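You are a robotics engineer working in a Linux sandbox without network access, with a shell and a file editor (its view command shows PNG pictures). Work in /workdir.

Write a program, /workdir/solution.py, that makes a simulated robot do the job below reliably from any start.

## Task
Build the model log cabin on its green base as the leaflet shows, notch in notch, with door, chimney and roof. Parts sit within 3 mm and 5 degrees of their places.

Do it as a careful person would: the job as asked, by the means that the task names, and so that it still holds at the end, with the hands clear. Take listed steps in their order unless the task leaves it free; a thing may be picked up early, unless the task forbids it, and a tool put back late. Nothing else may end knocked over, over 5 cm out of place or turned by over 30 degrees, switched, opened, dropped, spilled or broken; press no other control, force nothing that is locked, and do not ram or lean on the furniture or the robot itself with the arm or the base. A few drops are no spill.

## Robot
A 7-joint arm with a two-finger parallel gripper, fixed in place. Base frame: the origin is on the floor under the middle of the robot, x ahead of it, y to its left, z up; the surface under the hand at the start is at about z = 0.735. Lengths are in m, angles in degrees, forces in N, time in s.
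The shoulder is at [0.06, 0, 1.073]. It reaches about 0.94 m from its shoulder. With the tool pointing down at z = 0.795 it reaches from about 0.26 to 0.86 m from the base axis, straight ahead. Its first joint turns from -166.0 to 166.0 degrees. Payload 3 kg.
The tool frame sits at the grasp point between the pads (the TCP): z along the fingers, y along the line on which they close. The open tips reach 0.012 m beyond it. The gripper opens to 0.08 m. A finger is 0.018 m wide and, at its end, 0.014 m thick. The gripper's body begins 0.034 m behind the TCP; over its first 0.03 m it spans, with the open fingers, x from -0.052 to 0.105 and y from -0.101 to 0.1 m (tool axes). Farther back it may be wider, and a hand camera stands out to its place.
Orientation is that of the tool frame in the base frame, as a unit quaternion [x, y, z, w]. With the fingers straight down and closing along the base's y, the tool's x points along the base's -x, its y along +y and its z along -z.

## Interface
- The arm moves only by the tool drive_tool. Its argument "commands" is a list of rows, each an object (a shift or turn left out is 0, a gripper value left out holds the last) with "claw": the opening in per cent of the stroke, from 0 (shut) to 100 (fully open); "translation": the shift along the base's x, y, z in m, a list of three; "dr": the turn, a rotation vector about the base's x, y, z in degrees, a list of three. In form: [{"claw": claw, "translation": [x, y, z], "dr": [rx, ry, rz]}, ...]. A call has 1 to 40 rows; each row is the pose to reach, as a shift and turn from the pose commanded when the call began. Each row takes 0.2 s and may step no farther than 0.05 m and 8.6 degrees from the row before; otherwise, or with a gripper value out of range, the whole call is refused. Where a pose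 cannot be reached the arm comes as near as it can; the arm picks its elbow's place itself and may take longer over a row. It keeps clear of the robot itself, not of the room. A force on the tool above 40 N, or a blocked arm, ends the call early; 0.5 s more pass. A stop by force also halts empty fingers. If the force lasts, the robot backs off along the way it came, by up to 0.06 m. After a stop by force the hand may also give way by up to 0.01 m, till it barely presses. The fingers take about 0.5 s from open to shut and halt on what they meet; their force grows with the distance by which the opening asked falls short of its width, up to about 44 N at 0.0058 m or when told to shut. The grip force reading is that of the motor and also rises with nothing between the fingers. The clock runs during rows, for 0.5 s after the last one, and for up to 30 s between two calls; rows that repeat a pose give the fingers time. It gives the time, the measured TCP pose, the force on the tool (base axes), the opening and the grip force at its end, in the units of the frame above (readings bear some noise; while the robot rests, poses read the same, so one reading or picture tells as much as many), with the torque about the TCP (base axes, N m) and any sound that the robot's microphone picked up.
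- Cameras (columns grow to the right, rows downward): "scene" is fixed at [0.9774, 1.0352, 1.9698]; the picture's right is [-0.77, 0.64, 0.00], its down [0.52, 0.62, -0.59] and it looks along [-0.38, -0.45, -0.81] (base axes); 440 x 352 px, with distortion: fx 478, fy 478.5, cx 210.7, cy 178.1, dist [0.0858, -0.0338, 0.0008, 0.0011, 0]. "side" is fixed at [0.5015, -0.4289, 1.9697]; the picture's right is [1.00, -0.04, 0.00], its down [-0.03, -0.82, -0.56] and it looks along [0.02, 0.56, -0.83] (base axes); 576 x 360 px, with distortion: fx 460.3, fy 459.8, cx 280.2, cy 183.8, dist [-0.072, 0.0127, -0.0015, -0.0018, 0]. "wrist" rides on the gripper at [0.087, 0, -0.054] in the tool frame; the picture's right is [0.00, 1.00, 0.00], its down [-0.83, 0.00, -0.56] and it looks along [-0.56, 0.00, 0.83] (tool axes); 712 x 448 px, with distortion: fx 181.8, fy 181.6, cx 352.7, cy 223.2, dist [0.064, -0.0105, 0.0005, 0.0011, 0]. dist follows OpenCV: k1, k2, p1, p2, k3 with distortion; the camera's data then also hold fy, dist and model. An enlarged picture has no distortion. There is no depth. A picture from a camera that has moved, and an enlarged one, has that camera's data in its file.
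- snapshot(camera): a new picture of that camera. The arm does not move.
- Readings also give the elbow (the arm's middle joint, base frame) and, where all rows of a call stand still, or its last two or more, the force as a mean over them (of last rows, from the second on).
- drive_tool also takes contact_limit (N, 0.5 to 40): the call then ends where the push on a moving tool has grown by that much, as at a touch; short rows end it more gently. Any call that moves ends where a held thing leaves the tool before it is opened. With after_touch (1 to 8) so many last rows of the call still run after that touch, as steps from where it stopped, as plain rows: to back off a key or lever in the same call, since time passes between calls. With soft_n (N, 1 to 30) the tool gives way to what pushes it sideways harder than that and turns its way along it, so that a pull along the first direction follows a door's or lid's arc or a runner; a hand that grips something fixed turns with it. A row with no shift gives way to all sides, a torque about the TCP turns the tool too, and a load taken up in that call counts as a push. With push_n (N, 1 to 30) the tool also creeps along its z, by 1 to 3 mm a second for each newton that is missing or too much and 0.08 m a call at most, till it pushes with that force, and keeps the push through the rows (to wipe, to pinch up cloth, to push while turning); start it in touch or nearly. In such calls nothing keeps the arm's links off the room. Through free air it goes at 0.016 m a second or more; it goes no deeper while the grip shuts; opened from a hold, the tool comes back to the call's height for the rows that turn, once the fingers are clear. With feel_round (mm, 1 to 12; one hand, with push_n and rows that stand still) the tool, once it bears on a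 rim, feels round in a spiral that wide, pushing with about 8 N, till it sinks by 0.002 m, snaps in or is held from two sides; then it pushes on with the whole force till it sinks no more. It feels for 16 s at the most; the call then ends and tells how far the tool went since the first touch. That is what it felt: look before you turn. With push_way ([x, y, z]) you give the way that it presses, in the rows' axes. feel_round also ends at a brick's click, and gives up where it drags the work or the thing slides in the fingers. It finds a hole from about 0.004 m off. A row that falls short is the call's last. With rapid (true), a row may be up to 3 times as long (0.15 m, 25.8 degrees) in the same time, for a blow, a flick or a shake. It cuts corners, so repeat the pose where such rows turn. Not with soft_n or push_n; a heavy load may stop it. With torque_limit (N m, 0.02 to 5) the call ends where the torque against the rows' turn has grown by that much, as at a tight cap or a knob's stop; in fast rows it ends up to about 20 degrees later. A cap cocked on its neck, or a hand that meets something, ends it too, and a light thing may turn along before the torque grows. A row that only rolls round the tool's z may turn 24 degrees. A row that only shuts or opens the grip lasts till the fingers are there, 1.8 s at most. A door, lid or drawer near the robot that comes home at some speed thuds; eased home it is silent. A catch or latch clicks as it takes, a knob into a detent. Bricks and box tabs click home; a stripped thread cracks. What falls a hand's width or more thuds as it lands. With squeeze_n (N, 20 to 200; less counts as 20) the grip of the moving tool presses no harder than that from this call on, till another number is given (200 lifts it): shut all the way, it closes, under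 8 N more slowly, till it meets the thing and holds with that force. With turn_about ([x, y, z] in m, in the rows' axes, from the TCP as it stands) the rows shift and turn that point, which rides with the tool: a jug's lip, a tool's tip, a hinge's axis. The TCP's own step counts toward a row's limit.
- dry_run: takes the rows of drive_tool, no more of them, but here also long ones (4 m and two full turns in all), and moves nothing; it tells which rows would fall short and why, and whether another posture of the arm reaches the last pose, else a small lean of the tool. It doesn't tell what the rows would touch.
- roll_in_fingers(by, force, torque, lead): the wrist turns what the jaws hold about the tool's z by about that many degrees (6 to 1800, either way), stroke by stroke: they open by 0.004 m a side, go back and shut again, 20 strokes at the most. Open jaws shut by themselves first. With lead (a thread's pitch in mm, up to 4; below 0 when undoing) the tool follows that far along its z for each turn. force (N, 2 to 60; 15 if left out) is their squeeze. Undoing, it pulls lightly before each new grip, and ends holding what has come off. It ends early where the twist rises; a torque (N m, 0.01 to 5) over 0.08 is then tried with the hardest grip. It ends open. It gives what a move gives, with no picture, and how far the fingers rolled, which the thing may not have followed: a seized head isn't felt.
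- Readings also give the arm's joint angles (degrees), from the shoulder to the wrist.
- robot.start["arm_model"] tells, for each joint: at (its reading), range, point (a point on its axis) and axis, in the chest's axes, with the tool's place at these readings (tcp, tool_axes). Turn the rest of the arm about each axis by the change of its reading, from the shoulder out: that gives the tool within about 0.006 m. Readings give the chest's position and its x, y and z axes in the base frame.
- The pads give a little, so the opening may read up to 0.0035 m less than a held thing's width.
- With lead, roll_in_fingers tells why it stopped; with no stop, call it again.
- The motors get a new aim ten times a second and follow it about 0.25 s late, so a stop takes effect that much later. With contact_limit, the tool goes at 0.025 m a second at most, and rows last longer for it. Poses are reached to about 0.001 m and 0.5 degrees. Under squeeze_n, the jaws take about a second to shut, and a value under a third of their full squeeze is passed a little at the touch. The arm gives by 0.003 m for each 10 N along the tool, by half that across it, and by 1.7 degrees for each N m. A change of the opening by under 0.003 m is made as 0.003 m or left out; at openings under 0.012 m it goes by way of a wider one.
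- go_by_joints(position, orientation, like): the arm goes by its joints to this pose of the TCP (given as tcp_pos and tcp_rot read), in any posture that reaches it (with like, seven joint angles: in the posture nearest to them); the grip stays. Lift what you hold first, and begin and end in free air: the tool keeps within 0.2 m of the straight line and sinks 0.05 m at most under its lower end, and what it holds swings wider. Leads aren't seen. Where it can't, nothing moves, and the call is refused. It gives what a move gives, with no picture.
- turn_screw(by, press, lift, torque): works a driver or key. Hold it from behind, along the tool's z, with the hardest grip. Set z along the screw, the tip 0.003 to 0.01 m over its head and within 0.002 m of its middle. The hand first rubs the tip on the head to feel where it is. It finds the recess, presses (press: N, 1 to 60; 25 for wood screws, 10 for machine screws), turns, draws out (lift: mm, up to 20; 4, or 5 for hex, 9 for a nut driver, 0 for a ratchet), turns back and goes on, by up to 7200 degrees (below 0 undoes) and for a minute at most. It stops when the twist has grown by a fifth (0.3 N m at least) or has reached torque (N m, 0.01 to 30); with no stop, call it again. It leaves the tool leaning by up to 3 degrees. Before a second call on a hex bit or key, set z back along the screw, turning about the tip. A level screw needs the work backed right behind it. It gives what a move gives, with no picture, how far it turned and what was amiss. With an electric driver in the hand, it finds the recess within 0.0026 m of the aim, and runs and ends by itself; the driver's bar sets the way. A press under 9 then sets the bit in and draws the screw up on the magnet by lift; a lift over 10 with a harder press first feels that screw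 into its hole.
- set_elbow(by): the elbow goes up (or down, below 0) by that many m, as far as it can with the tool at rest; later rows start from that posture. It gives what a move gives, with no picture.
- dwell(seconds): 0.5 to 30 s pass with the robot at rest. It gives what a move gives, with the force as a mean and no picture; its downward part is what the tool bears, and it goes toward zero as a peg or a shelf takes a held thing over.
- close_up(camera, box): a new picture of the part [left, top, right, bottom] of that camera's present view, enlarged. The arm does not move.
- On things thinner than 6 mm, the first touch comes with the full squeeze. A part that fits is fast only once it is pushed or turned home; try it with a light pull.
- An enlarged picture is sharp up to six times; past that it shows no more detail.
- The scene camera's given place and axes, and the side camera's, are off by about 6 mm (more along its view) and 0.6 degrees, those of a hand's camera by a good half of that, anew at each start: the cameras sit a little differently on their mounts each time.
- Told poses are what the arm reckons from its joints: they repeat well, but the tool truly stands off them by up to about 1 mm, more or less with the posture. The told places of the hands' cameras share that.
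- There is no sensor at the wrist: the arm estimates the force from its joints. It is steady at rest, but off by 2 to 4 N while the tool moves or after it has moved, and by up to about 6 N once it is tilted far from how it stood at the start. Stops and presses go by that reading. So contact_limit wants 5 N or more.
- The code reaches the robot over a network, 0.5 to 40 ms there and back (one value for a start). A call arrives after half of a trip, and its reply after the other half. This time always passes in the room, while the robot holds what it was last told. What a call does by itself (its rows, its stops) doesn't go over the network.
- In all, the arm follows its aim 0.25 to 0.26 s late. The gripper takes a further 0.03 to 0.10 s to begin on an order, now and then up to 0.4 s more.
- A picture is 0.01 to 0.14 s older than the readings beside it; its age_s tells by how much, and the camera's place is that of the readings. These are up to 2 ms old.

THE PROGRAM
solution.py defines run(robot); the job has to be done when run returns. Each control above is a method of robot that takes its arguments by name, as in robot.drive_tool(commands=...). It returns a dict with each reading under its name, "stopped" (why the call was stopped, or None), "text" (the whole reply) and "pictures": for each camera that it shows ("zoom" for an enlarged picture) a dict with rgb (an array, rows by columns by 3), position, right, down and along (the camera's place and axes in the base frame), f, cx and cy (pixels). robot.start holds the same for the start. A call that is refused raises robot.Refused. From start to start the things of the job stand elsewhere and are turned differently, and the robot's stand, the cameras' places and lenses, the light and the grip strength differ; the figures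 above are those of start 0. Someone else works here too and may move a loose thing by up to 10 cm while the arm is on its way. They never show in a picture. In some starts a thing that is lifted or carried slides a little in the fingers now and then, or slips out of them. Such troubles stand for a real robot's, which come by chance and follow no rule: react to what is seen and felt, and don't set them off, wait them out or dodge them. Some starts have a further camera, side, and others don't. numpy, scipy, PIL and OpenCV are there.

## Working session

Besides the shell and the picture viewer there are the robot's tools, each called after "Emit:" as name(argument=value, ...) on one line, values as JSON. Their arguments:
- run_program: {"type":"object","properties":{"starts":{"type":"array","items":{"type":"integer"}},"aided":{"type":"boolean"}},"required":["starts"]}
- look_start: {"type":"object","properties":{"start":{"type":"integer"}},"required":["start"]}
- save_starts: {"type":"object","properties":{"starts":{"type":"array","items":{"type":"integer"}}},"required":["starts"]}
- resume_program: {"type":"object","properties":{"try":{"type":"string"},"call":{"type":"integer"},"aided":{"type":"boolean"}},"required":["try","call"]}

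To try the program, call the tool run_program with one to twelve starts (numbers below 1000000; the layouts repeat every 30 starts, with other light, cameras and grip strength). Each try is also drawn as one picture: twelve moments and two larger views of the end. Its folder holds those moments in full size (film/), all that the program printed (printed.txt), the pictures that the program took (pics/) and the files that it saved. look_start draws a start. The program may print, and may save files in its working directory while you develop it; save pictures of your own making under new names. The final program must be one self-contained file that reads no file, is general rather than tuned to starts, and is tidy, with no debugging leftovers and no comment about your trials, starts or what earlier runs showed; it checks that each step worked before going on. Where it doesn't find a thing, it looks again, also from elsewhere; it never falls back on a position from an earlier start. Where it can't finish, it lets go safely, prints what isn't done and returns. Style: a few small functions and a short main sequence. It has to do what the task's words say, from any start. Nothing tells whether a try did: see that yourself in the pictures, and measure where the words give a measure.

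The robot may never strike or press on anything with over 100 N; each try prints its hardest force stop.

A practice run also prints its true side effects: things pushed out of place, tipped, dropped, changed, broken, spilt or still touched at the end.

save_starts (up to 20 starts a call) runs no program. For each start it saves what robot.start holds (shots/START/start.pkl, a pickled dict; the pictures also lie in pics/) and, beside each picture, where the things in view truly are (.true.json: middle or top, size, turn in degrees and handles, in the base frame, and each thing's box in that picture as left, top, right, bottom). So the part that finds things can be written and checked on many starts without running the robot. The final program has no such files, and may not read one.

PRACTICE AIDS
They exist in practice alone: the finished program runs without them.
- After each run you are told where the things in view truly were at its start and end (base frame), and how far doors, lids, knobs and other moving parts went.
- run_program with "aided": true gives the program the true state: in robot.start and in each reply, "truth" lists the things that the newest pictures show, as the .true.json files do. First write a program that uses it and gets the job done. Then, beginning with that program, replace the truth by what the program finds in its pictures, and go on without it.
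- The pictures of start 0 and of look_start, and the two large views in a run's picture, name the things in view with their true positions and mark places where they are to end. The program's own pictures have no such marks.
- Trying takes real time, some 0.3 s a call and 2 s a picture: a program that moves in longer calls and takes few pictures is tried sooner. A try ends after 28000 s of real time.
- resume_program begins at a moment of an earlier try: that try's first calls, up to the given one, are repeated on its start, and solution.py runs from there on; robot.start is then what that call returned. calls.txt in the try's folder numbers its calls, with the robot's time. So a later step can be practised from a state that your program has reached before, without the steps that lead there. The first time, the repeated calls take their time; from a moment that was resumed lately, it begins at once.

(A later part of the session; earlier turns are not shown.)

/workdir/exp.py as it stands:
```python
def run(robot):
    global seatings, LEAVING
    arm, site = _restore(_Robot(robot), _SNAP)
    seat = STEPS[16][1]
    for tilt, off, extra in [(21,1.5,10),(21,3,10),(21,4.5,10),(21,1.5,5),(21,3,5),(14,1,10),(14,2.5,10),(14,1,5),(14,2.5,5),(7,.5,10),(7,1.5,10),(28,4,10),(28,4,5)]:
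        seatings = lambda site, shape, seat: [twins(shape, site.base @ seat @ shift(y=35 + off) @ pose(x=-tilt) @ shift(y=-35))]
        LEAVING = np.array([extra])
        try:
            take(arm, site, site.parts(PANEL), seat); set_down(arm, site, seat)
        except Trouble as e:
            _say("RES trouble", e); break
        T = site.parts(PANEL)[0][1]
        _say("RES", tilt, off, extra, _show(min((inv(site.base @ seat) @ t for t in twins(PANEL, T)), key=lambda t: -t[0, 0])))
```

```bash
cd /workdir && cat src/b_kit.py src/d_kin.py src/e_site.py
```

```text
# ---------------------------------------------------------------- The kit (mm)

def socket(x, y, height):
    """A rim with a lead-in round an opening of the given half sizes."""
    def wall(inner, length):
        outline = [(0, 0), (4.3, 0), (4.3, height), (1.5, height), (0, height - 1.5)]
        return slab([(inner + u, z) for u, z in outline], 2 * length + 8.6)
    return mirrored(wall(x, y), apply(pose(z=90), wall(y, x)))


@functools.cache
def fingers(gap):
    """The fingers in the tool's frame, opened by that many mm."""
    g = gap / 2
    return Shape(any=mirrored(
        block((-9, 9), (g, g + 14), (-5.6, 12)), block((-10.5, 10.5), (g + 13, g + 26), (-34, -22)),
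        np.vstack([block((-9, 9), (g + 8, g + 15), [-5.6]), block((-10.5, 10.5), (g + 17, g + 26), [-22])])))


PALM = Shape(any=[np.vstack([block((-19, 19), (-101, 101), [-33]), block((-24, 24), (-106, 106), [-43]),
                             block((-34, 34), (-106, 106), (-75, -107))]),
                  block((-56, -29), (-17, 17), (-87, -42)), block((-48, 48), (-48, 48), (-170, -105))])
CAMERA = Shape(any=[block((70, 118), (-20, 20), (-90, -45)), block((30, 80), (-10, 10), (-107, -68))])
BASE = Shape(
    green=[bevelled((-105.3, 132.4), (-92, 92), (-18, 0), 1.6, 3.5)],
    log=mirrored(*moved(shift(x=60) @ pose(z=90), notched(75, 12, 45, 25.3, (0, 6), (0, 99)))),
    grey=moved(shift(y=-67.1), socket(20.5, 4.5, 10)) + moved(shift(x=107.2), socket(15.5, 18.5, 12)))
MAT = Shape(grey=[block((-438, 438), (-148, 148), (0, 9)), *moved(shift(-392.5, 101.5, 9), socket(20.5, 4.5, 10))])
APRON = Shape(any=[block((-441, 441), (-151, 151), (0, 9))])
TABLE_TOP = Shape(any=[block((-605, 605), (-200, 500), (-9, 200))])
LEAFLET = Shape(paper=moved(shift(z=9) @ pose(x=-30), [block((-210, 210), (0, 1), (0, 297))]))
EASEL = Shape(any=moved(pose(z=90), [slab([(-10, 0), (147, 272), (155, 272), (200, 0)], 430)]))
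LONG = Shape(log=notched(90, 12, 60, 25.4, (-6, 6)))
SHORT = Shape(log=notched(75, 12, 45, 25.4, (-6, 6)))
RIDGE = Shape(log=notched(85, 7.9, 60, 15.3, (-4.1, 4.1)))
GABLE = Shape(
    pale=notched(83, 11.8, 45, 25.4, (-6, 99)) + mirrored(
        slab([(8.6, 5), (75.3, 5), (75.3, 14.3), (8.6, 51.2)], 14.5), block((0, 8.6), (-7.25, 7.25), (5, 43.3)),
        slab([(75.3, 5), (83, 5), (83, 19.7), (77.8, 19.7), (75.3, 14.3)], 14.5)),
    any=[block((-9, 9), (-7.5, 7.5), (18.3, 36.6))])
GABLE.paint[(GABLE.point[:, 2] < 7 * MM) & (abs(GABLE.point[:, 0]) < 82.5 * MM)] = list(PAINTS).index("log")
PANEL = Shape(
    green=[block((-82.5, 82.5), (-35, 35), (0, 4.8))],
    log=[bevelled((-70, 70), (-6, 6), (4.8, 17.8), 2, 2)],
    any=mirrored(bevelled((41, 51), (-20, 20), (0, -6.2), 2.5, 3)))
DOOR = Shape(red=[block((-20, 20), (-4, 4), (0, 58))], any=[block((-10.3, 10.3), (-4.3, 4.3), (35.8, 50.2))])
CHIMNEY = Shape(grey=[block((-15, 15), (-18, 18), (0, 121.6)), block((-17, 17), (-20, 20), (121.6, 129))],
                any=[block((-9, 9), (-12, 12), (128, 129.2))])

NAMES = {LONG: "long log", SHORT: "short log", RIDGE: "ridge pole", GABLE: "gable", PANEL: "roof panel",
         DOOR: "door", CHIMNEY: "chimney"}
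LOGS = LONG, SHORT, RIDGE
UPRIGHT, CROSSWISE = np.eye(4), pose(z=90)
SURFACE, HIGH = 0.735, 0.37
TABLE = -27
COURSE = 12.3
HOVER, LIFT = 60, 40

# The leaflet's steps: each part with its seat, measured from the middle of the cabin on top of the base.
STEPS = [
    *[(LONG, shift(y=45 * side, z=course * COURSE)) if course % 2 else
      (SHORT, shift(x=60 * side, z=course * COURSE) @ CROSSWISE) for course in range(1, 6) for side in (1, -1)],
    (CHIMNEY, shift(x=107.2)), (DOOR, shift(y=-67.1)),
    *[(GABLE, shift(x=60 * side, z=6 * COURSE) @ CROSSWISE) for side in (1, -1)],
    (RIDGE, shift(z=6 * COURSE + 47.4)),
    *[(PANEL, pose(z=side) @ shift(y=-44.2, z=6 * COURSE + 31.5) @ pose(x=28.95)) for side in (180, 0)]]


@functools.cache
def cabin(steps):
    """The base with the parts of these steps, as one shape."""
    paints = collections.defaultdict(list)
    for shape, seat in [(BASE, UPRIGHT), *[STEPS[step] for step in steps]]:
        for name, solids in shape.paints.items():
            paints[name] += moved(seat, solids)
    return Shape(**paints)


def log_pinches(width, *offsets):
    return [(shift(x=x * side) @ pose(x=roll), width, x / 65)
            for x in offsets for side in (1, -1)[:1 + bool(x)] for roll in range(0, 180, 5)]


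def end_pinches(x):
    """Pinches of a log's end piece, with one finger in the notch."""
    return [(pose(x=roll) @ shift(x=x * side, z=11.7) @ CROSSWISE, 17.3, 3) for side in (1, -1) for roll in (0, 180)]


# Where each part can be pinched: the middle between the pads, with y as the line of closing, the width
# and how unsure the hold is.
PINCHES = {
    LONG: log_pinches(23, 0, 18, 36.6, 46, 75, 83) + end_pinches(81.35),
    SHORT: log_pinches(23, 0, 20, 31, 68) + end_pinches(66.35),
    RIDGE: log_pinches(15, 0, 20, 38, 50, 79),
    GABLE: [(shift(x=x, z=31 - abs(x) / 6), 14.5, abs(x) / 65) for x in (0, 20, -20, 36, -36, 46, -46)]
    + [(shift(x * side, y, top / 2 - 5.9) @ pose(x=90), top + 11.8, 1 + x / 130 + abs(y) / 6)
       for x, top in ((8.6, 51.2), (78, 19.7)) for side in (1, -1) for y in (0, 3, -3)],
    PANEL: [(shift(x=x, z=15), 12, abs(x) / 65) for x in (0, 25, -25, 50, -50)],
    DOOR: [(shift(y=y, z=48) @ CROSSWISE, 40, abs(y) / 65) for y in (0, 4, -4, 9.5, -9.5)]
    + [(shift(x=x, z=48), 8, 1) for x in (10, -10)],
    CHIMNEY: [(shift(z=z) @ way, width, (105 - z) / 65)
              for z in (105, 65) for way, width in ((UPRIGHT, 36), (CROSSWISE, 30))]}

# How far the tool may lean from upright to take or set a part, in degrees.
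LEANS = {shape: 42 if shape in LOGS else 62 for shape in NAMES} | {GABLE: 92}

# The ways in which parts can rest on the table, the best to set them down in first.
RESTS = {shape: [UPRIGHT] for shape in NAMES} | {
    DOOR: [UPRIGHT, pose(x=90), pose(y=90)], CHIMNEY: [UPRIGHT, pose(x=90), pose(y=90)],
    GABLE: [pose(y=90), pose(x=96), UPRIGHT]}


# ---------------------------------------------------------------- Moving

class Trouble(Exception):
    """A step did not work as planned. The place, if there is one, is worth a look."""

    def __init__(self, text, place=None):
        super().__init__(text)
        self.place = place


class Kinematics:
    """The arm's joints as the robot describes them at the start."""

    def __init__(self, start):
        model = start["arm_model"]
        self.zero, self.limits = np.radians(model["at"]), np.radians(model["range"]) + [0.06, -0.06]
        self.limits[3] = 0.6, self.limits[3, 1] + 0.04
        self.points = np.array(model["point"]) + start["chest position"]
        self.axes = unit(np.array(model["axis"]))
        self.tool = pose(np.array(model["tcp"]) + start["chest position"])
        self.tool[:3, :3] = Rotation.from_matrix(np.transpose(model["tool_axes"])).as_matrix()
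        self.shoulder = self.points[0]
        self.span = norm(np.diff(self.points[[1, 3, 4]], axis=0), axis=1).sum() + 0.088

    def forward(self, joints):
        """The tool's pose, and a point on and the direction of each joint's axis."""
        T, points, axes = np.eye(4), [], []
        for point, axis, angle in zip(self.points, self.axes, joints - self.zero):
            points.append(apply(T, point))
            axes.append(T[:3, :3] @ axis)
            T[:3, :3] = T[:3, :3] @ cv2.Rodrigues(axis * angle)[0]
            T[:3, 3] += points[-1] - apply(T, point)
        return T @ self.tool, np.array(points), np.array(axes)

    def bearings(self, T):
        """About where the first and the last joint stand for tool poses."""
        heading = np.arctan2(T[..., 1, 3] - self.shoulder[1], T[..., 0, 3] - self.shoulder[0])
        lowest = self.limits[6].mean() - np.pi
        return heading, (heading - np.arctan2(-T[..., 0, 1], T[..., 1, 1]) - lowest) % (2 * np.pi) + lowest

    def solve(self, goal, joints=None):
        """Joint angles with the elbow up (or near those given) that put the tool at a pose, or None."""
        if joints is None:
            heading, twist = self.bearings(goal)
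            joints = np.array([heading, 0.4, 0, 1.9, 0, 0.8, twist])
        for count in range(30):
            T, points, axes = self.forward(joints)
            miss = np.r_[goal[:3, 3] - T[:3, 3], 0.3 * cv2.Rodrigues(goal[:3, :3] @ T[:3, :3].T)[0][:, 0]]
            if norm(miss) < 0.3 * MM and count > 3:
                return joints
            J = np.hstack([np.cross(axes, T[:3, 3] - points), 0.3 * axes]).T
            back = J.T @ inv(J @ J.T + 1e-5 * np.eye(6))
            ease = -joints * [0, 0, 0.5, 0, 0.1, 0, 0] * (count < 12)
            step = back @ (miss - J @ ease) + ease
            joints = np.clip(joints + step / max(1, abs(step).max() / 0.4), *self.limits.T)
        return None


class Arm(Kinematics):
    """The robot's controls, with the last readings."""

    def __init__(self, robot):
        super().__init__(robot.start)
        self.robot, self.mount, self.load, self.width, self.empty = robot, np.eye(4), None, 0, 0
        self.read(robot.start)
        self.lens = robot.start["pictures"]["wrist"]
        self.eye = inv(self.T) @ camera_pose(self.lens)

    def read(self, reply):
        self.T = pose(reply["tcp_pos"])
        self.T[:3, :3] = Rotation.from_quat(reply["tcp_rot"]).as_matrix()
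        self.joints, self.gap = np.radians(reply["joint angles"]), reply["finger_gap"] / MM
        return reply["stopped"]

    def call(self, control, **arguments):
        """Runs a control. Gives the reason if it was stopped."""
        try:
            stopped = self.read(control(**arguments))
        except self.robot.Refused as refusal:
            raise Trouble(f"the robot refused a move: {refusal}") from None
        if self.load and (self.gap < self.empty or "left the tool" in (stopped or "")):
            shape, self.load = self.load[0], None
            raise Trouble(f"the {NAMES[shape]} slipped out of the fingers")
        return stopped

    def drive(self, poses, **options):
        """Goes through poses, one in each row, and rests at the last. Gives the reason if it was stopped."""
        rows = [{"translation": (T - self.T)[:3, 3].tolist(), "dr": turn(self.T, T).tolist()} for T in [*poses, poses[-1]]]
        return self.call(self.robot.drive_tool, commands=rows, **options)

    def reach(self, goal, stride=0.03, **options):
        """Goes straight toward a pose. Gives the reason if it was stopped."""
        return self.drive(straight(self.T, goal, stride), **options)

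    def move(self, goal, **options):
        """Goes straight to a pose."""
        for _ in range(2):
            if stopped := self.reach(goal, **options):
                raise Trouble(stopped)
            if near(self.T, goal, 3, 2):
                return
        raise Trouble("the arm fell short")

    def glide(self, joints):
        """Goes slowly along the way that the joints would take, so that a part that drops does not roll far.
        Gives whether it arrived. It does not set out where the elbow has to change its place."""
        def way(count):
            return [self.forward(q)[0] for q in np.linspace(self.joints, joints, count + 1)]

        rows = sum(max(norm((b - a)[:3, 3]) / 0.011, norm(turn(a, b)) / 4) for a, b in itertools.pairwise(way(20)))
        if rows > 60 or abs(self.joints - joints)[2] > 0.5:
            return False
        if stopped := self.drive(way(min(int(rows) + 1, 39))[1:]):
            raise Trouble(stopped)
        return near(self.T, self.forward(joints)[0], 5, 3)

    def swing(self, joints):
        """Goes by the joints."""
        goal = self.forward(joints)[0]
        stopped = self.call(self.robot.go_by_joints, position=goal[:3, 3].tolist(), like=np.degrees(joints).tolist(),
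                            orientation=Rotation.from_matrix(goal[:3, :3]).as_quat().tolist())
        if stopped:
            raise Trouble(stopped)

    def open(self, gap):
        """Drives the fingers to a gap in mm."""
        if abs(gap - self.gap) > 1:
            self.call(self.robot.drive_tool, commands=[{"claw": min(gap / 0.8, 100)}])

    def grip(self, shape, held, width):
        """Shuts the fingers on a part of that width; on a log only just, so that they don't shoot it off if it slips."""
        self.open(width - 2.5 if shape in LOGS else 0)
        self.empty = width - (1.8 if shape in LOGS else 4)
        if not self.empty < self.gap < width + 3:
            raise Trouble(f"the fingers missed the {NAMES[shape]}")
        self.load, self.width = (shape, held), width

    def release(self, gap):
        self.load = None
        self.open(gap)

    def look(self, points):
        """An enlarged view of the points, from the hand."""
        lens = self.lens
        local = apply(inv(self.T @ self.eye @ self.mount), points)
        flat = np.clip(local[:, :2] / np.maximum(local[:, 2:], 0.01), -1.8, 1.8)
        pixels = flat * lens["f"] * (1 + lens["dist"][0] * np.sum(flat ** 2, axis=1, keepdims=True))
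        pixels, size = pixels + (lens["cx"], lens["cy"]), np.array(lens["rgb"].shape[1::-1])
        box = np.r_[np.clip(pixels.min(0) - 12, 0, size - 40), np.clip(pixels.max(0) + 12, 39, size - 1)]
        picture = self.robot.close_up(camera="wrist", box=box.astype(int).tolist())["pictures"]["zoom"]
        return View(picture, self.mount, [(fingers(round(self.gap)), self.T), (PALM, self.T @ shift(z=-2))])


# ---------------------------------------------------------------- Knowing the table

TOPS = {MAT: 9 * MM, BASE: -TABLE * MM}


def match(shape, guesses, view, others, doubts, slack=FREE):
    """The likeness and pose of the best fit that starts from one of the guesses, with one of the doubts (mm)."""
    fits = [fit(shape, T, [view], doubt * MM, others, slack) for T in guesses for doubt in doubts]
    return max(((likeness(shape, T, [view], others), T) for T in fits), key=lambda found: found[0])


def measure(shape, guesses, view, others):
    """The likeness and pose of a part that a close view should show at one of the guesses. Where it
    matches poorly, the part is sought round about."""
    def refined(score, found):
        if shape in LOGS and score > 0.15:
            found = fit(shape, fit_roll(shape, found, view, range(-90, 90, 5)), [view], MM, others)
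            found = fit_roll(shape, found, view, range(-14, 15, 2))
            score = likeness(shape, found, [view], others)
        return score, found

    best = refined(*match(shape, guesses, view, others, (0.6, 1.5, 4)))
    if best[0] < 0.55:
        spread = np.r_[[5 * MM] * 3, 0.8 if shape in LOGS else 0.15, 0.08, 0.08]
        around = [guesses[0] @ nudge(step) for step in np.random.default_rng(0).normal(0, spread, (60, 6))]
        afar = refined(*match(shape, around, view, others, [3]))
        best = afar if afar[0] > best[0] + 0.08 else best
    return best[0], min(twins(shape, best[1]), key=lambda T: norm(turn(T, guesses[0])))


def alike(shape, T):
    """Poses that a part seen roughly at T may truly have."""
    if shape in (DOOR, CHIMNEY) and abs(T[2, 2]) < 0.5:
        return [T, T @ pose(2 * shape.middle, x=180)]
    return [T @ pose(x=tilt) for tilt in ((0, -15, 15) if shape is PANEL else (0,))]


def twins(shape, T):
    """The poses in which a part looks just as at T."""
    return [T @ pose(x=x, z=z) for x in (0, 180)[:1 + (shape in LOGS)] for z in (0, 180)]


@functools.cache
def resting_poses(shape):
    return [resting(shape, pose(z=angle) @ rest)
            for rest in RESTS[shape] for angle in range(0, 180 if rest is UPRIGHT else 360, 4)]


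@functools.cache
def leaning_poses(shape):
    tilts = [pose(y=pitch) for pitch in (0, 12, 24, 36, 48)] if shape in LOGS else [
        pose(x=x, y=y) for x, y in ((0, 0), (20, 0), (-20, 0), (0, 20), (0, -20))]
    return [resting(shape, pose(z=angle) @ tilt @ rest) for rest in RESTS[shape] for tilt in tilts for angle in range(0, 360, 6)]


def shadow(shape, T):
    return cv2.convexHull(np.float32(apply(T, shape.corners)[:, :2] / MM))


def overlap(a, b):
    """The share of the smaller of two things that the other covers, seen from above."""
    a, b = shadow(*a), shadow(*b)
    return cv2.intersectConvexConvex(a, b)[0] / min(cv2.contourArea(a), cv2.contourArea(b))


class Site:
    """Where things stand: the base, the mat and the leaflet, the parts built in and the loose ones."""

    def __init__(self, base):
        self.base, self.fixtures, self.built, self.sightings, self.loose = base, [], (), [], []
        self.setbacks, self.origin = 0, None

    @property
    def floor(self):
        return self.table[2, 3]

    @property
    def mat(self):
        return self.fixtures[0][1]

    @property
    def table(self):
        """A frame on the table, under the place that the base has on the mat at first."""
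        return self.mat @ shift(-12, 49) if self.fixtures else self.base @ shift(z=TABLE)

    @property
    def to_do(self):
        return [step for step in range(len(STEPS)) if step not in self.built]

    @property
    def seated(self):
        return [(STEPS[step][0], self.base @ STEPS[step][1]) for step in self.built]

    @property
    def fixed(self):
        return [(BASE, self.base), *self.fixtures, *self.seated]

    def shift_all(self, by):
        self.base, self.fixtures = by @ self.base, [(shape, by @ T) for shape, T in self.fixtures]
        self.sightings = [(score, (shape, by @ T)) for score, (shape, T) in self.sightings]
        self.choose()

    def things(self, but=None):
        return self.fixed + [part for part in self.loose if part is not but]

    def ground(self, points):
        """The height of the table, the mat or the base's plate under each point."""
        heights = np.full(len(points), self.floor)
        for shape, at in self.fixed[::-1]:
            if shape in TOPS:
                local = apply(inv(at), points)[:, :2]
                heights[np.all((local > shape.low[:2]) & (local < shape.high[:2]), axis=1)] = self.floor + TOPS[shape]
        return heights

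    def grounded(self, shape, T, view):
        """Slides a pose along the line of sight till the part rests on the ground."""
        points, ray = apply(T, shape.point), (T - view.T)[:3, 3]
        return pose(ray * np.max(self.ground(points) - points[:, 2]) / ray[2]) @ T

    def plausible(self, shape, T):
        """Whether a part could stand at T: over the table, borne by something, and not sunk in a fixed thing."""
        inner = apply(T, shape.inner[::8])
        borne = (np.min(inner[:, 2] - self.ground(inner)) < 12 * MM
                 or any(touches(shape, T, *thing, 5 * MM) for thing in self.things()))
        if not borne or TABLE_TOP.distance(apply(inv(self.mat), inner.mean(0))) > 0:
            return False
        sunk = [other.distance(apply(inv(at), inner)) < (-9 if other is EASEL else -1) * MM
                for other, at in self.fixed if other is not MAT]
        return np.mean(np.any([inner[:, 2] < self.floor - 2 * MM, *sunk], axis=0)) < 0.15

    def forget(self, gone):
        self.sightings = [(score, part) for score, part in self.sightings if not gone(part)]
        self.choose()

    def weed(self):
        """Drops the sightings that are poor or were outdone."""
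        self.sightings = [(score, part) for score, part in self.sightings if score > 0.33 and self.holds(part)]
        self.choose()

    def note(self, score, shape, T):
        """Records a sighting and gives the part."""
        self.sightings.append((score, (shape, T)))
        self.choose()
        return self.sightings[-1][1]

    def parts(self, shape):
        """The loose parts of a shape; only those on the base, if there are any."""
        parts = [part for part in self.loose if part[0] is shape]
        return [part for part in parts if self.on_base(part)] or parts

    def on_base(self, part):
        return overlap(part, (BASE, self.base)) > 0.15

    def fills(self, part, seat):
        """Whether a part sits in a seat."""
        return any(near(part[1], twin, 2.5, 4) for twin in twins(part[0], self.base @ seat))

    def missing(self):
        """The kinds of parts of which too few are known."""
        return set(collections.Counter(STEPS[step][0] for step in self.to_do)
                   - collections.Counter(shape for shape, _ in self.loose))

    def vanished(self, part, view, others):
        """Whether a thing that should be in plain view does not show in its place."""
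        (shape, T), others = part, [other for other in others if other is not part]
        if len(view.visible(shape, T, others)) < 0.7 * len(shape.outline(apply(inv(T), view.T[:3, 3]))):
            return False
        score = match(shape, [T], view, others, (1, 3))[0]
        log("shows", shape, score, T, view)
        return score < 0.2

    def holds(self, part):
        return any(part is other for other in self.loose)

    def choose(self):
        """Takes the best sightings that don't share a place as the loose parts."""
        left, self.loose = [STEPS[step][0] for step in self.to_do], []
        for _, part in sorted(self.sightings, key=lambda sighting: -sighting[0]):
            if part[0] in left and all(overlap(part, other) < 0.35 for other in self.loose):
                left.remove(part[0])
                self.loose.append(part)

    def study(self, view, middle, half):
        """Searches a patch of the table (its frame and half sizes) for the parts that are still needed."""
        def settled(shape, guesses, doubt):
            return match(shape, [self.grounded(shape, T, view) for T in guesses], view, self.fixtures, [doubt], LYING)

        needed = [STEPS[step][0] for step in self.to_do]
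        wanted = [(shape, resting_poses(shape), needed.count(shape) + 9) for shape in NAMES if shape in needed]
        for _, shape, T in search(view, middle @ shift(z=5), np.array(half) * MM, wanted):
            score, T = settled(shape, alike(shape, T), 4)
            if score > 0.15 and self.plausible(shape, T):
                score, T = settled(shape, [settled(shape, alike(shape, T), 3)[1]], 2)
                leaning = 1 if shape in (*LOGS, PANEL) else abs(T[2, :3]).max() ** 6
                self.note(score * leaning * view.holds(apply(T, shape.point)).mean() ** 3, shape, T)

    def rummage(self, view, middle, half):
        """Searches a patch of the table for missing parts that lie on other things or lean against them."""
        def credible(shape, T):
            size = norm(np.ptp(view.project(apply(T, shape.corners))[0], axis=0)) * view.grain(T)
            return size > 1.1 * shape.radius and self.plausible(shape, T)

        top = max([STEPS[step][1][2, 3] / MM for step in self.built], default=0) - TABLE
        known = [(cabin(self.built), self.base), *self.loose]
        for shape in [shape for shape in NAMES if shape in self.missing()]:
            found = [match(shape, alike(shape, T), view, (), (2, 5)) for height in np.arange(9, top + 25, 20) for _, _, T
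                     in search(view, middle @ shift(z=height), np.array(half) * MM, [(shape, leaning_poses(shape), 5)], known)]
            for _, T in sorted([(score, T) for score, T in found if credible(shape, T)], key=lambda best: -best[0])[:4]:
                score, T = measure(shape, [T], view, self.fixed)
                if score > 0.4 and credible(shape, T):
                    self.note(score, shape, T)
```

```bash
cd /workdir && cat lib.py ed.py lg.sh mv.py t53.py t29.py exp_topple.py src/z_debug.py | head -400
```

```text
import sys,time,glob,os,pickle,warnings; warnings.simplefilter('ignore')
for f in sorted(glob.glob('/workdir/src/*.py')): exec(compile(open(f).read(),f,'exec'))
from dv import load; from mont import mont; from truthlib import truth
np.set_printoptions(suppress=True,linewidth=200)
NAME={globals()[k]:k for k in 'BASE MAT APRON LEAFLET EASEL LONG SHORT RIDGE GABLE PANEL DOOR CHIMNEY PALM CAMERA'.split()}
KIND={'long toy log':LONG,'short toy log':SHORT,'toy gable':GABLE,'toy roof panel':PANEL,'toy ridge pole':RIDGE,'toy chimney':CHIMNEY}
def show(T): return np.r_[T[:3,3]*1e3,Rotation.from_matrix(T[:3,:3]).as_euler('xyz',degrees=True)].round(1)
def start(s): return pickle.load(open(f'/workdir/shots/{s%30}/start.pkl','rb'))
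def wrist_view(p,s,mount=np.eye(4),gap=80):
    st=start(s); T=pose(st['tcp_pos']); T[:3,:3]=Rotation.from_quat(st['tcp_rot']).as_matrix()
    tool=camera_pose(p)@inv(inv(T)@camera_pose(st['pictures']['wrist']))
    v=View(p,mount,[(fingers(gap),tool),(PALM,tool@shift(z=-2))]); v.rgb=p['rgb']; v.tool=tool; return v
def draw(v,items,s=1,im=None,col=(255,255,0)):
    if im is None: im=cv2.resize(v.rgb[:,:,::-1],None,fx=s,fy=s,interpolation=cv2.INTER_CUBIC)
    for shape,T in items:
        i=v.visible(shape,T,[o for o in items if o[1] is not T])
        for p in v.project(apply(T,shape.point[i]))[0]: cv2.circle(im,tuple(np.round(((p+.5)*s-.5)*8).astype(int)),6,col,-1,cv2.LINE_AA,3)
    return im
def zooms(run): return [load(f) for f in sorted(glob.glob(f'/workdir/runs/{run}/pics/*zoom.png'),key=lambda p:(len(p),p))]
def truebase(s):
    b=[t for t in truth(s%30) if 'base' in t['name']][0]
    return pose((*b['centre'][:2],.762),z=b['yaw'])@pose((-.0135,0,0))

def getsite(s):
    f=sorted(glob.glob(f'/workdir/runs/*_start{s}/snaps.pkl')); f=[x for x in f if pickle.load(open(x,'rb'))[0]['built']==0]
    if not f: return pickle.load(open(f'/workdir/tmp/site_{s}.pkl','rb'))
    n=pickle.load(open(f[-1],'rb'))[0]; return n['base'],n['fixtures'],[(k,T) for _,k,T in n['loose']]

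def truesite(s,sign=1):
    B=truebase(s); S=Site(B); S.fixtures=[(MAT,B@shift(12,-49,TABLE)),(EASEL,B@shift(0,150,TABLE))]
    def drop(sh,T):
        p=apply(T,sh.point); return pose((0,0,np.max(S.ground(p)-p[:,2])))@T
    for t in truth(s%30):
        sh=KIND.get(t['name'])
        if sh is None or sh is CHIMNEY: continue
        roll=(t.get('tilt',0)+90)%180-90 if sh in LOGS else 0
        roll=roll if abs(roll)>8 else 0
        c=[drop(sh,pose((*t['centre'][:2],1),z=t['yaw'])@pose(y=b)@pose(x=a+roll*sign)) for b in np.arange(-8,8.1,.5) for a in (range(-14,15,2) if sh is PANEL else [0])] if t['centre'][2]<.755 or sh is PANEL else [drop(sh,pose((*t['centre'][:2],1),z=t['yaw'],x=roll*sign))]
        S.note(1,sh,min(c,key=lambda T:apply(T,sh.middle)[2]))
    S.note(1,DOOR,B@shift(-380,52,-18)); return S

def logged(run,n,gap=None):
    """view n of a run with logged camera pose, and its log entries"""
    L=pickle.load(open(f'/workdir/runs/{run}/log.pkl','rb')); p=load(sorted(glob.glob(f'/workdir/runs/{run}/pics/*zoom.png'),key=lambda p:(len(p),p))[n])
    sn=pickle.load(open(f'/workdir/runs/{run}/snaps.pkl','rb'))[0]
    v=View(p,sn['mount']); v.rgb=p['rgb']; v.tool=camera_pose(p)@inv(sn['eye'])
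    if gap: v.screens=[(fingers(gap),v.tool),(PALM,v.tool@shift(z=-2))]
    return v,[(tag,globals()[k],T) for tag,k,T,m,VT in L if m==n],sn

def snapsite(run,k=-1):
    sn=pickle.load(open(f'/workdir/runs/{run}/snaps.pkl','rb'))[k]
    S=Site(sn['base']); S.fixtures=[(globals()[n],T) for n,T in sn['fixtures']]; S.built=tuple(range(sn['built']))
    for sc,n,T in sn['loose']: S.note(sc,globals()[n],T)
    return S,sn
def zoomview(run,n,sn,gap=8):
    p=load(sorted(glob.glob(f'/workdir/runs/{run}/pics/*zoom.png'),key=lambda p:(len(p),p))[n])
    v=View(p,sn['mount']); v.rgb=p['rgb']; v.tool=camera_pose(p)@inv(sn['eye']); v.screens=[(fingers(gap),v.tool),(PALM,v.tool@shift(z=-2))]
    return v
def sub(p,*pairs):
    p='/workdir/src/'+p+'.py'; s=open(p).read()
    for a,b in pairs:
        assert a in s,(p,a)
        s=s.replace(a,b)
    open(p,'w').write(s)
def between(p,a,b,new):
    p='/workdir/src/'+p+'.py'; s=open(p).read(); i=s.index(a); j=s.index(b,i) if b else len(s); open(p,'w').write(s[:i]+new+s[j:])
#!/bin/sh
# lg.sh RUN FROM TO : log lines between calls
awk -v a=$2 -v b=$3 '{n=substr($1,2)+0; if(n>=a&&n<=b) print}' runs/$1/log.txt | sed 's/  */ /g; s/\[ /[/g; s/stopped in row/row/; s/the force on the tool.*was ask[a-z]*//' | cut -c1-${4:-130}
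# mv.py RUN FROM TO: tcp in cabin frame, joints, force, gap
exec(open('lib.py').read())
import re
class R: pass
run=sys.argv[1]; r=R(); r.start=start(int(run.split('start')[1])); arm=Arm(r); B=pickle.load(open(f'runs/{run}/snaps.pkl','rb'))[0]['base']
for l in open(f'runs/{run}/moves.txt'):
    c=int(l.split()[0][1:])
    if int(sys.argv[2])<=c<=int(sys.argv[3]):
        g=[np.array(eval(x)) for x in re.findall(r'\[[^\]]*\]',l)]; T=inv(B)@arm.forward(np.radians(g[0]))[0]
        print(*l.split()[:3],(apply(inv(B),g[2])*1e3).round().astype(int).tolist(),show(T)[3:].round().astype(int).tolist(),g[0].round().astype(int).tolist(),g[3].tolist(),l.split()[-1])
exec(open('lib.py').read())
class R: pass
run='040_start50'
r=R(); r.start=start(50); arm=Arm(r)
for k in range(9,15):
    try: S,sn=snapsite(run,k)
    except IndexError: break
    B=S.base; part=S.parts(RIDGE)[0]; shape,seat=STEPS[S.to_do[0]]
    print(len(S.built),show(inv(B)@part[1]),hemmed_in(S,part,S.fixed),hemmed_in(S,part,[*S.fixed,(shape,B@seat)]),bool(choose_part(arm,S,[part],None)), norm(part[1][:2,3]).round(3))
sh=RIDGE
poses,widths,awk=grips(sh); c=awk+strain(arm,part[1]@poses,LEANS[sh]); cnt=collections.Counter(); ok=[]
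for k in np.flatnonzero(np.isfinite(c)):
    T=part[1]@poses[k]; g=widths[k]+7
    if not clear(hand_at(T,g),[],S.floor): continue
    why=[NAME[o[0]] for o in [*S.things(),(APRON,S.mat)] if not clear(hand_at(T,g),[o],-9)]
    if not why:
        why=['ok'] if opening(arm,S,T,widths[k]+TAKING,S.things(part),[part]) else ['ik' if arm.solve(T) is None else 'other']
        ok.append((why,show(inv(B)@T),None if arm.solve(T) is None else np.degrees(arm.solve(T)).round()))
    cnt[tuple(why)]+=1
print(cnt.most_common(8),len(ok)); print(*ok[:6],sep='\n')
exec(open('lib.py').read())
class R: pass
for s in map(int,sys.argv[1:]):
    S=truesite(s); B=S.base; r=R(); r.start=start(s); arm=Arm(r); out=[]; T0=time.time()
    lean=lambda T: round(np.degrees(np.arccos(-T[2,2])))
    for shape,seat in STEPS:
        for part in in_the_way(S,shape,seat):
            try:
                plan=choose_part(arm,S,[part],None)
                if not plan: raise Trouble('no grip')
                S.forget(lambda p:p is plan.part); arm.load=part[0],inv(plan.grip); arm.width=plan.width
                goal=choose_goal(arm,S,None); S.note(1,part[0],goal); out.append(f'room {len(S.built)} {NAME[part[0]]} {show(inv(B)@part[1])[:2]}') if part[0] is not RIDGE else 0
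            except Trouble as e: out.append(f'!!! room {len(S.built)} {e} {show(inv(B)@part[1])}'); pickle.dump((B,[(NAME[a],b) for a,b in S.fixtures],[(NAME[a],b) for a,b in S.loose],S.built),open('tmp/dbg.pkl','wb'))
        if not S.parts(shape): S.built+=(len(S.built),); continue
        for n in range(6):
            t0=time.time()
            plan=choose_part(arm,S,S.parts(shape),seat); e='no grip'
            if not plan:
                bad=S.parts(shape)[0]; out.append(f'!!! {e} {show(inv(B)@bad[1])} r={norm((bad[1][:3,3]-arm.shoulder)[:2]):.3f}'); S.forget(lambda p:p is bad); break
            S.forget(lambda p:p is plan.part); arm.load=shape,inv(plan.grip); arm.gap=plan.width-.6; arm.width=plan.width
            try: goal=choose_goal(arm,S,seat)
            except Trouble as e: out.append(f'!!! {e}'); break
            direct=norm((goal-B@seat)[:3,3])<.02
            arm.T=shift(z=LIFT)@plan.tool; arm.joints=arm.solve(arm.T)
            try: up,c,_=find_route(arm,S,shift(z=25)@goal@plan.grip); route=''
            except Trouble as e: route='NO ROUTE'
            tilt=norm(turn(goal,min(twins(shape,B@seat),key=lambda T:norm(turn(T,goal)))))
            if not direct or route or plan.width==17.3 or plan.cost>3.5 or tilt>8: out.append(f"{NAME[shape]} {show(inv(B)@plan.part[1])} lean {lean(plan.tool)} {lean(goal@plan.grip)} w{plan.width} c{plan.cost:.1f} t{tilt:.0f} {'' if direct else 'via mat'} {route} {time.time()-t0:.0f}s")
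            if direct: break
            S.note(1,shape,S.grounded(shape,goal,type('V',(),{'T':shift(z=9999)@goal})))
        S.built+=(len(S.built),)
    print(f'== {s} {time.time()-T0:.0f}s',*out,sep='\n  ',flush=True)


_work2 = work


def work(arm, site, shape, seat, attempt):
    rng = np.random.default_rng(int(abs(arm.lens["f"]) * 1000) % 9973)
    when, side = rng.choice([4, 8, 12]), rng.choice([1, -1])
    if len(site.built) == when and not _S.get("toppled") and not arm.load:
        _S["toppled"] = True
        gables = sorted(site.parts(GABLE), key=lambda p: (inv(site.base) @ p[1])[1, 3] * side)
        at = apply(inv(site.base), gables[0][1][:3, 3]) / MM
        for yaw in (90, -90):
            T = site.base @ shift(at[0] + 18, at[1] - side * 24, at[2] + 46) @ pose(y=180, z=yaw)
            if opening(arm, site, T, [2], site.things()):
                arm.open(0)
                travel(arm, site, shift(z=50) @ T)
                arm.move(T)
                arm.reach(pose(site.base[:3, 1] * side * 0.016) @ T, stride=0.004)
                arm.reach(shift(z=80) @ arm.T)
                print("TOPPLED", when, side)
                break
    _work2(arm, site, shape, seat, attempt)


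import pickle as _pickle
_S = {"n": 0, "log": [], "calls": 0, "snaps": []}
_np = np.set_printoptions(suppress=True, linewidth=200)
_KEY = {globals()[k]: k for k in "BASE MAT LEAFLET EASEL LONG SHORT RIDGE GABLE PANEL DOOR CHIMNEY".split()}


def _show(T):
    import warnings
    warnings.simplefilter("ignore")
    return np.r_[T[:3, 3] * 1e3, Rotation.from_matrix(T[:3, :3]).as_euler("xyz", degrees=True)].round(1)


def _say(*words):
    with open("log.txt", "a") as f:
        print(f"c{_S['calls']}", *words, file=f)


def log(tag, shape, score, T, view=None, extra=None, site=None):
    if site:
        _S["B"] = site.base
        for sc, part in site.sightings:
            if site.holds(part):
                _say("   ", NAMES[part[0]], round(sc, 2), _show(inv(site.base) @ part[1]))
    B = np.eye(4) if site or "B" not in _S else _S["B"]
    _say(tag, NAMES.get(shape, ""), round(score, 2) if isinstance(score, float) else str(score)[:40], _show(inv(B) @ T),
         "" if extra is None else _show(extra), "" if view is None else f"pic{view.number}")
    if view is not None:
        _S["log"].append((tag, _KEY[shape], T, view.number, view.T))
        _pickle.dump(_S["log"], open("log.pkl", "wb"))


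_init, _print, _work, _run = View.__init__, print, work, run


def print(*a, **k):
    if "file" not in k:
        _say(*a)
    _print(*a, **k)


def _counted(self, *a, **k):
    _init(self, *a, **k)
    self.number = _S["n"]
    _S["n"] += 1


View.__init__ = _counted


def work(arm, site, shape, seat, attempt):
    attempt or _S["snaps"].append(dict(calls=_S["calls"], what='make room', base=site.base, mount=arm.mount, eye=arm.eye, built=len(site.built),
                            lens={k: v for k, v in arm.lens.items() if k != "rgb"}, size=arm.lens["rgb"].shape,
                            start={k: arm.robot.start[k] for k in ("arm_model", "chest position") if k in arm.robot.start},
                            T=arm.T, joints=arm.joints, gap=arm.gap,
                            fixtures=[(_KEY[s], T) for s, T in site.fixtures],
                            loose=[(sc, _KEY[p[0]], p[1]) for sc, p in site.sightings if site.holds(p)]))
    _pickle.dump(_S["snaps"], open("snaps.pkl", "wb"))
    _work(arm, site, shape, seat, attempt)


class _Robot:
    def __init__(self, robot):
        self._r, self.start, self.Refused = robot, robot.start, robot.Refused

    def __getattr__(self, name):
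        def call(**k):
            _S["calls"] += 1
            try:
                reply = getattr(self._r, name)(**k)
            except self.Refused as e:
                _say("  ! refused", name, str(e)[:60], np.round(k.get("like", []), 0).tolist(), np.round(k.get("position", []), 3).tolist())
                raise
            if "joint angles" in reply and name != "close_up":
                with open("moves.txt", "a") as f:
                    _print(f"c{_S['calls']}", name[:5], reply["t"], reply["joint angles"], np.round(k.get("like", []), 0).tolist(),
                           reply["tcp_pos"], reply["contact_force"], reply["finger_gap"], file=f)
            if reply.get("stopped") or "sound" in reply["text"].lower():
                _say("  !", name, str(reply.get("stopped"))[:70], reply.get("contact_force"), reply.get("finger_gap"),
                     [line[:80] for line in reply["text"].splitlines() if "sound" in line.lower()])
            return reply
        return call


def _restore(robot, snap):
    robot.start = dict(robot.start, **snap["start"], pictures={"wrist": dict(snap["lens"], rgb=np.zeros(snap["size"]))})
    arm = Arm(robot)
    arm.eye, arm.mount = snap["eye"], snap["mount"]
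    site = Site(snap["base"])
    site.fixtures, site.built = [(globals()[k], pose((*T[:2, 3], site.floor), z=yaw_of(T))) for k, T in snap["fixtures"]], tuple(range(snap["built"]))
    for sc, k, T in snap["loose"]:
        site.note(sc, globals()[k], T)
    _S["B"], _S["calls"] = site.base, snap["calls"]
    return arm, site


def run(robot):
    _run(_Robot(robot))
```

```bash
cd /workdir && ls runs | grep 047; ./lg.sh 047_start70 295 330; python mv.py 047_start70 305 322; echo; grep -n "slipped" runs/047_start89/log.txt | head
```

```text
047_start69
047_start70
047_start72
047_start77
047_start82
047_start83
047_start84
047_start85
047_start86
047_start87
047_start88
047_start89
c297 load short log 0.71 [252.7 -80.7 34. -0.8 0.1 -0.1] [0.3 0.1 0.5 -1.4 -0.2 -0.1] pic76
c303 base 0.55 [-0.1 0.1 0.2 0. 0. -0.1] [-0.1 0.1 0.3 0. 0. -0. ] pic77
c303 shows short log 0.63 [59.9 0. 49.4 0. -0. 89.9] pic77
c303 load short log 0.67 [-59.2 0.3 74.8 0.9 0. -90. ] [-0.2 -0.3 -0.1 1. 0.1 0.3] pic77
c306 down short log 0 [-59.9 -0.5 49.5 -0.3 0.2 -90. ] [0.7 -0.1 -0.1 -0.3 -0.2 -0. ] 
c306 down short log 0 [-59.9 -0.5 49.5 -0.3 0.2 -90. ] [0.7 -0.1 -0.1 -0.3 -0.2 -0. ] 
c309 base 0.53 [-0.3 0.2 0.3 0. 0. -0.1] [-0.3 0.1 0.1 0. 0. -0. ] pic78
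c309 shows short log 0.67 [59.7 0.2 49.5 0. -0. 89.9] pic78
c309 seated short log 0.59 [-60.4 -0.8 50.2 -0.2 -0.6 -89.9] [1.1 -0.1 0.6 -0.2 -0.6 0.1] pic78
c314 sight long log 0.73 [-235.9 -213.7 -14.5 35.5 -0. 2.5] pic79
c315 sight long log 0.72 [-236. -213.7 -14.4 34.1 -0.1 2.5] pic80
c316 take long log 1.42 [-235.9 -215. -6.5 -170.9 -0.1 2.5] [0. 3.4 7.3 155. 0. 0. ] 
c320 ! drive_tool row 10: the held thing left the tool; the commanded pose is [-0.1, 0.0, -0.9] 0.0202 []
c320 Trying again: the long log slipped out of the fingers
c305 drive 494.6 [-61, 1, 59] [-180, 0, -90] [66, 30, -13, 118, 12, 33, 0] [0.8, -0.5, -2.3] 0.0226
c306 drive 495.9 [-60, 0, 54] [-180, 0, -90] [66, 31, -13, 118, 12, 33, 0] [0.4, -0.9, -0.2] 0.0226
c307 drive 496.8 [-60, 0, 54] [-180, 0, -90] [66, 31, -13, 118, 12, 33, 0] [0.3, -0.9, -0.2] 0.0426
c308 drive 498.1 [-60, 0, 114] [-180, 0, -90] [67, 24, -14, 118, 9, 39, 2] [-0.9, 1.3, -0.3] 0.0426
c310 drive 500.2 [-60, 0, 114] [-180, 0, -90] [67, 24, -14, 118, 9, 39, 2] [-1.0, 1.3, -0.2] 0.0386
c311 go_by 501.5 [-161, -97, 115] [-174, 2, -44] [73, 13, -7, 136, -7, 27, -18] [-0.4, -0.9, -0.8] 0.0386
c312 go_by 502.7 [-237, -227, 115] [-169, 0, 3] [78, 2, 2, 154, -22, 16, -38] [0.2, -0.2, -1.3] 0.0386
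c313 drive 504.1 [-235, -227, 51] [-169, 0, 2] [81, 14, -5, 151, -40, 7, -22] [1.4, 0.2, 0.1] 0.0386
c317 drive 505.6 [-237, -220, 28] [-171, 0, 2] [77, 19, -2, 148, -37, 6, -26] [0.5, -1.3, -0.9] 0.0386
c318 drive 507.8 [-235, -216, -6] [-171, 0, 3] [82, 26, -8, 145, -41, 1, -22] [-1.4, 0.6, -0.1] 0.0386
c319 drive 508.9 [-235, -216, -7] [-171, 0, 2] [82, 26, -8, 145, -41, 1, -22] [-1.3, 0.6, -0.1] 0.0225
c320 drive 511.4 [-235, -175, 33] [-171, 0, 2] [71, 21, 2, 143, -31, 9, -34] [-0.1, 0.0, -0.9] 0.0202
c321 drive 512.4 [-235, -175, 33] [-171, 0, 2] [71, 21, 2, 143, -31, 9, -34] [-0.1, 0.1, -0.8] 0.0202
c322 drive 513.3 [-235, -175, 33] [-171, 0, 2] [71, 21, 2, 143, -31, 9, -34] [0.0, 0.0, -0.8] 0.0282

165:c303 Trying again: the long log slipped out of the fingers
```

```bash
cd /workdir; cat mk.sh mkres.py
```

```text
cat /workdir/src/*.py > /workdir/solution.py
# mkres.py RUN CALLS [exp.py]: solution.py that resumes at the snapshot taken at that call; no CALLS lists them
import sys,pickle,glob,base64
run=sys.argv[1]; snaps=pickle.load(open(f'runs/{run}/snaps.pkl','rb'))
if len(sys.argv)==2: print([(s['calls'],s['built']) for s in snaps if s['what']=='make room']); sys.exit()
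snap=[s for s in snaps if s['calls']<=int(sys.argv[2])][-1]
src=''.join(open(f).read() for f in sorted(glob.glob('src/*.py')))
src+=f'\n\nimport base64\n_SNAP=_pickle.loads(base64.b64decode({base64.b64encode(pickle.dumps(snap))!r}))\n'
src+=open(sys.argv[3]).read() if len(sys.argv)>3 else '''
def run(robot):
    arm, site = _restore(_Robot(robot), _SNAP)
    try:
        build(arm, site)
    except Trouble as e:
        print('Not done', e)
    withdraw(arm, site)
'''
open('solution.py','w').write(src); print(snap['calls'],snap['built'])
```

```bash
cd /workdir && ls runs/047_start70 runs/047_start70/film; tail -n 25 runs/047_start70/log.txt | cut -c1-140; ./lg.sh 047_start89 296 312; python mv.py 047_start89 298 305
```

```text
runs/047_start70:
calls.txt
film
film.png
log.pkl
log.txt
moves.txt
pics
printed.txt
snaps.pkl
solution.py

runs/047_start70/film:
00_0s.png
01_119s.png
02_199s.png
03_389s.png
04_778s.png
05_1147s.png
06_1590s.png
07_1994s.png
08_2795s.png
09_3853s.png
10_4275s.png
11_4813s.png
c1163 Trying again: no long log is in sight
c1216 base  0.48 [ 0.2  0.2  0.2  0.   0.  -0.2] [ 0.2  0.4 -0.4  0.   0.  -0. ] pic378
c1216 shows short log 0.58 [60.2  0.  49.4  0.  -0.  89.8]  pic378
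c1216 shows short log 0.53 [-59.8   0.4  49.4   0.   -0.   89.8]  pic378
c1216 shows long log 0.47 [ 0.3 45.2 61.7  0.   0.  -0.2]  pic378
c1263 Trying again: no long log is in sight
c1321 base  0.47 [ 0.8 -0.2  0.1  0.   0.  -0.2] [ 0.6 -0.4 -0.1  0.  -0.  -0. ] pic415
c1321 shows short log 0.57 [60.8 -0.4 49.3  0.  -0.  89.8]  pic415
c1321 shows short log 0.52 [-59.2  -0.1  49.3   0.   -0.   89.8]  pic415
c1321 shows long log 0.46 [ 0.9 44.8 61.6  0.   0.  -0.2]  pic415
c1354 Trying again: no long log is in sight
c1399 base  0.48 [ 0.3  0.4  0.1  0.   0.  -0.1] [-0.5  0.6 -0.   0.   0.   0.1] pic441
c1399 shows short log 0.59 [60.3  0.3 49.3  0.  -0.  89.9]  pic441
c1399 shows short log 0.54 [-59.7   0.5  49.3   0.   -0.   89.9]  pic441
c1399 shows long log 0.37 [ 0.3 45.4 61.6  0.   0.  -0.1]  pic441
c1432 Trying again: no long log is in sight
c1487 base  0.49 [ 0.1  0.1  0.3  0.   0.  -0.1] [-0.2 -0.3  0.2  0.   0.  -0. ] pic471
c1487 shows short log 0.59 [60.1  0.  49.5  0.  -0.  89.9]  pic471
c1487 shows short log 0.55 [-59.9   0.2  49.5   0.   -0.   89.9]  pic471
c1487 shows long log 0.55 [ 0.1 45.1 61.8  0.   0.  -0.1]  pic471
c1532 Trying again: no long log is in sight
c1580 base  0.48 [ 0.1  0.   0.3  0.   0.  -0.2] [ 0.  -0.1 -0.   0.   0.  -0.1] pic503
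c1580 shows short log 0.58 [60.1 -0.2 49.5  0.  -0.  89.8]  pic503
c1580 shows short log 0.52 [-59.9   0.2  49.5   0.   -0.   89.8]  pic503
c1580 shows long log 0.47 [ 0.2 45.  61.8  0.   0.  -0.2]  pic503
c297 sight long log 0.76 [-138.5 -234.2 -15.6 -0.6 -0.3 173.9] pic75
c299 sight long log 0.75 [-138.5 -234.4 -15.7 -0.7 -0.3 173.9] pic76
c299 take long log 2.04 [-142.5 -234.1 -8.8 -179.2 -29.7 -6.5] [4. 0. 6.9 180. -30. 180. ] 
c303 ! drive_tool row 12: the held thing left the tool; the commanded pose is [-0.4, 2.6, -1.9] 0.0203 []
c303 Trying again: the long log slipped out of the fingers
c298 drive 477.2 [-173, -231, 44] [-179, -30, -6] [17, -1, 4, 170, -50, 36, -15] [-1.1, 0.5, -1.0] 0.0325
c300 drive 478.5 [-160, -233, 21] [-179, -30, -7] [15, 5, 2, 169, -60, 32, -8] [-0.3, 1.3, 0.9] 0.0325
c301 drive 480.6 [-142, -234, -9] [-180, -30, -6] [13, 14, -2, 166, -73, 29, 0] [0.3, 2.3, -0.1] 0.0325
c302 drive 481.8 [-142, -234, -9] [-180, -30, -6] [13, 14, -2, 166, -73, 29, 0] [0.2, 2.2, -0.3] 0.0227
c303 drive 484.9 [-142, -164, 31] [-179, -30, -6] [11, 8, 0, 161, -57, 34, -19] [-0.4, 2.6, -1.9] 0.0203
c304 drive 485.9 [-142, -164, 31] [-179, -30, -6] [11, 8, 0, 161, -57, 34, -19] [-0.4, 2.5, -1.9] 0.0203
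c305 drive 486.8 [-142, -164, 31] [-179, -30, -6] [11, 8, 0, 161, -57, 34, -19] [-0.3, 2.6, -2.1] 0.0283
```

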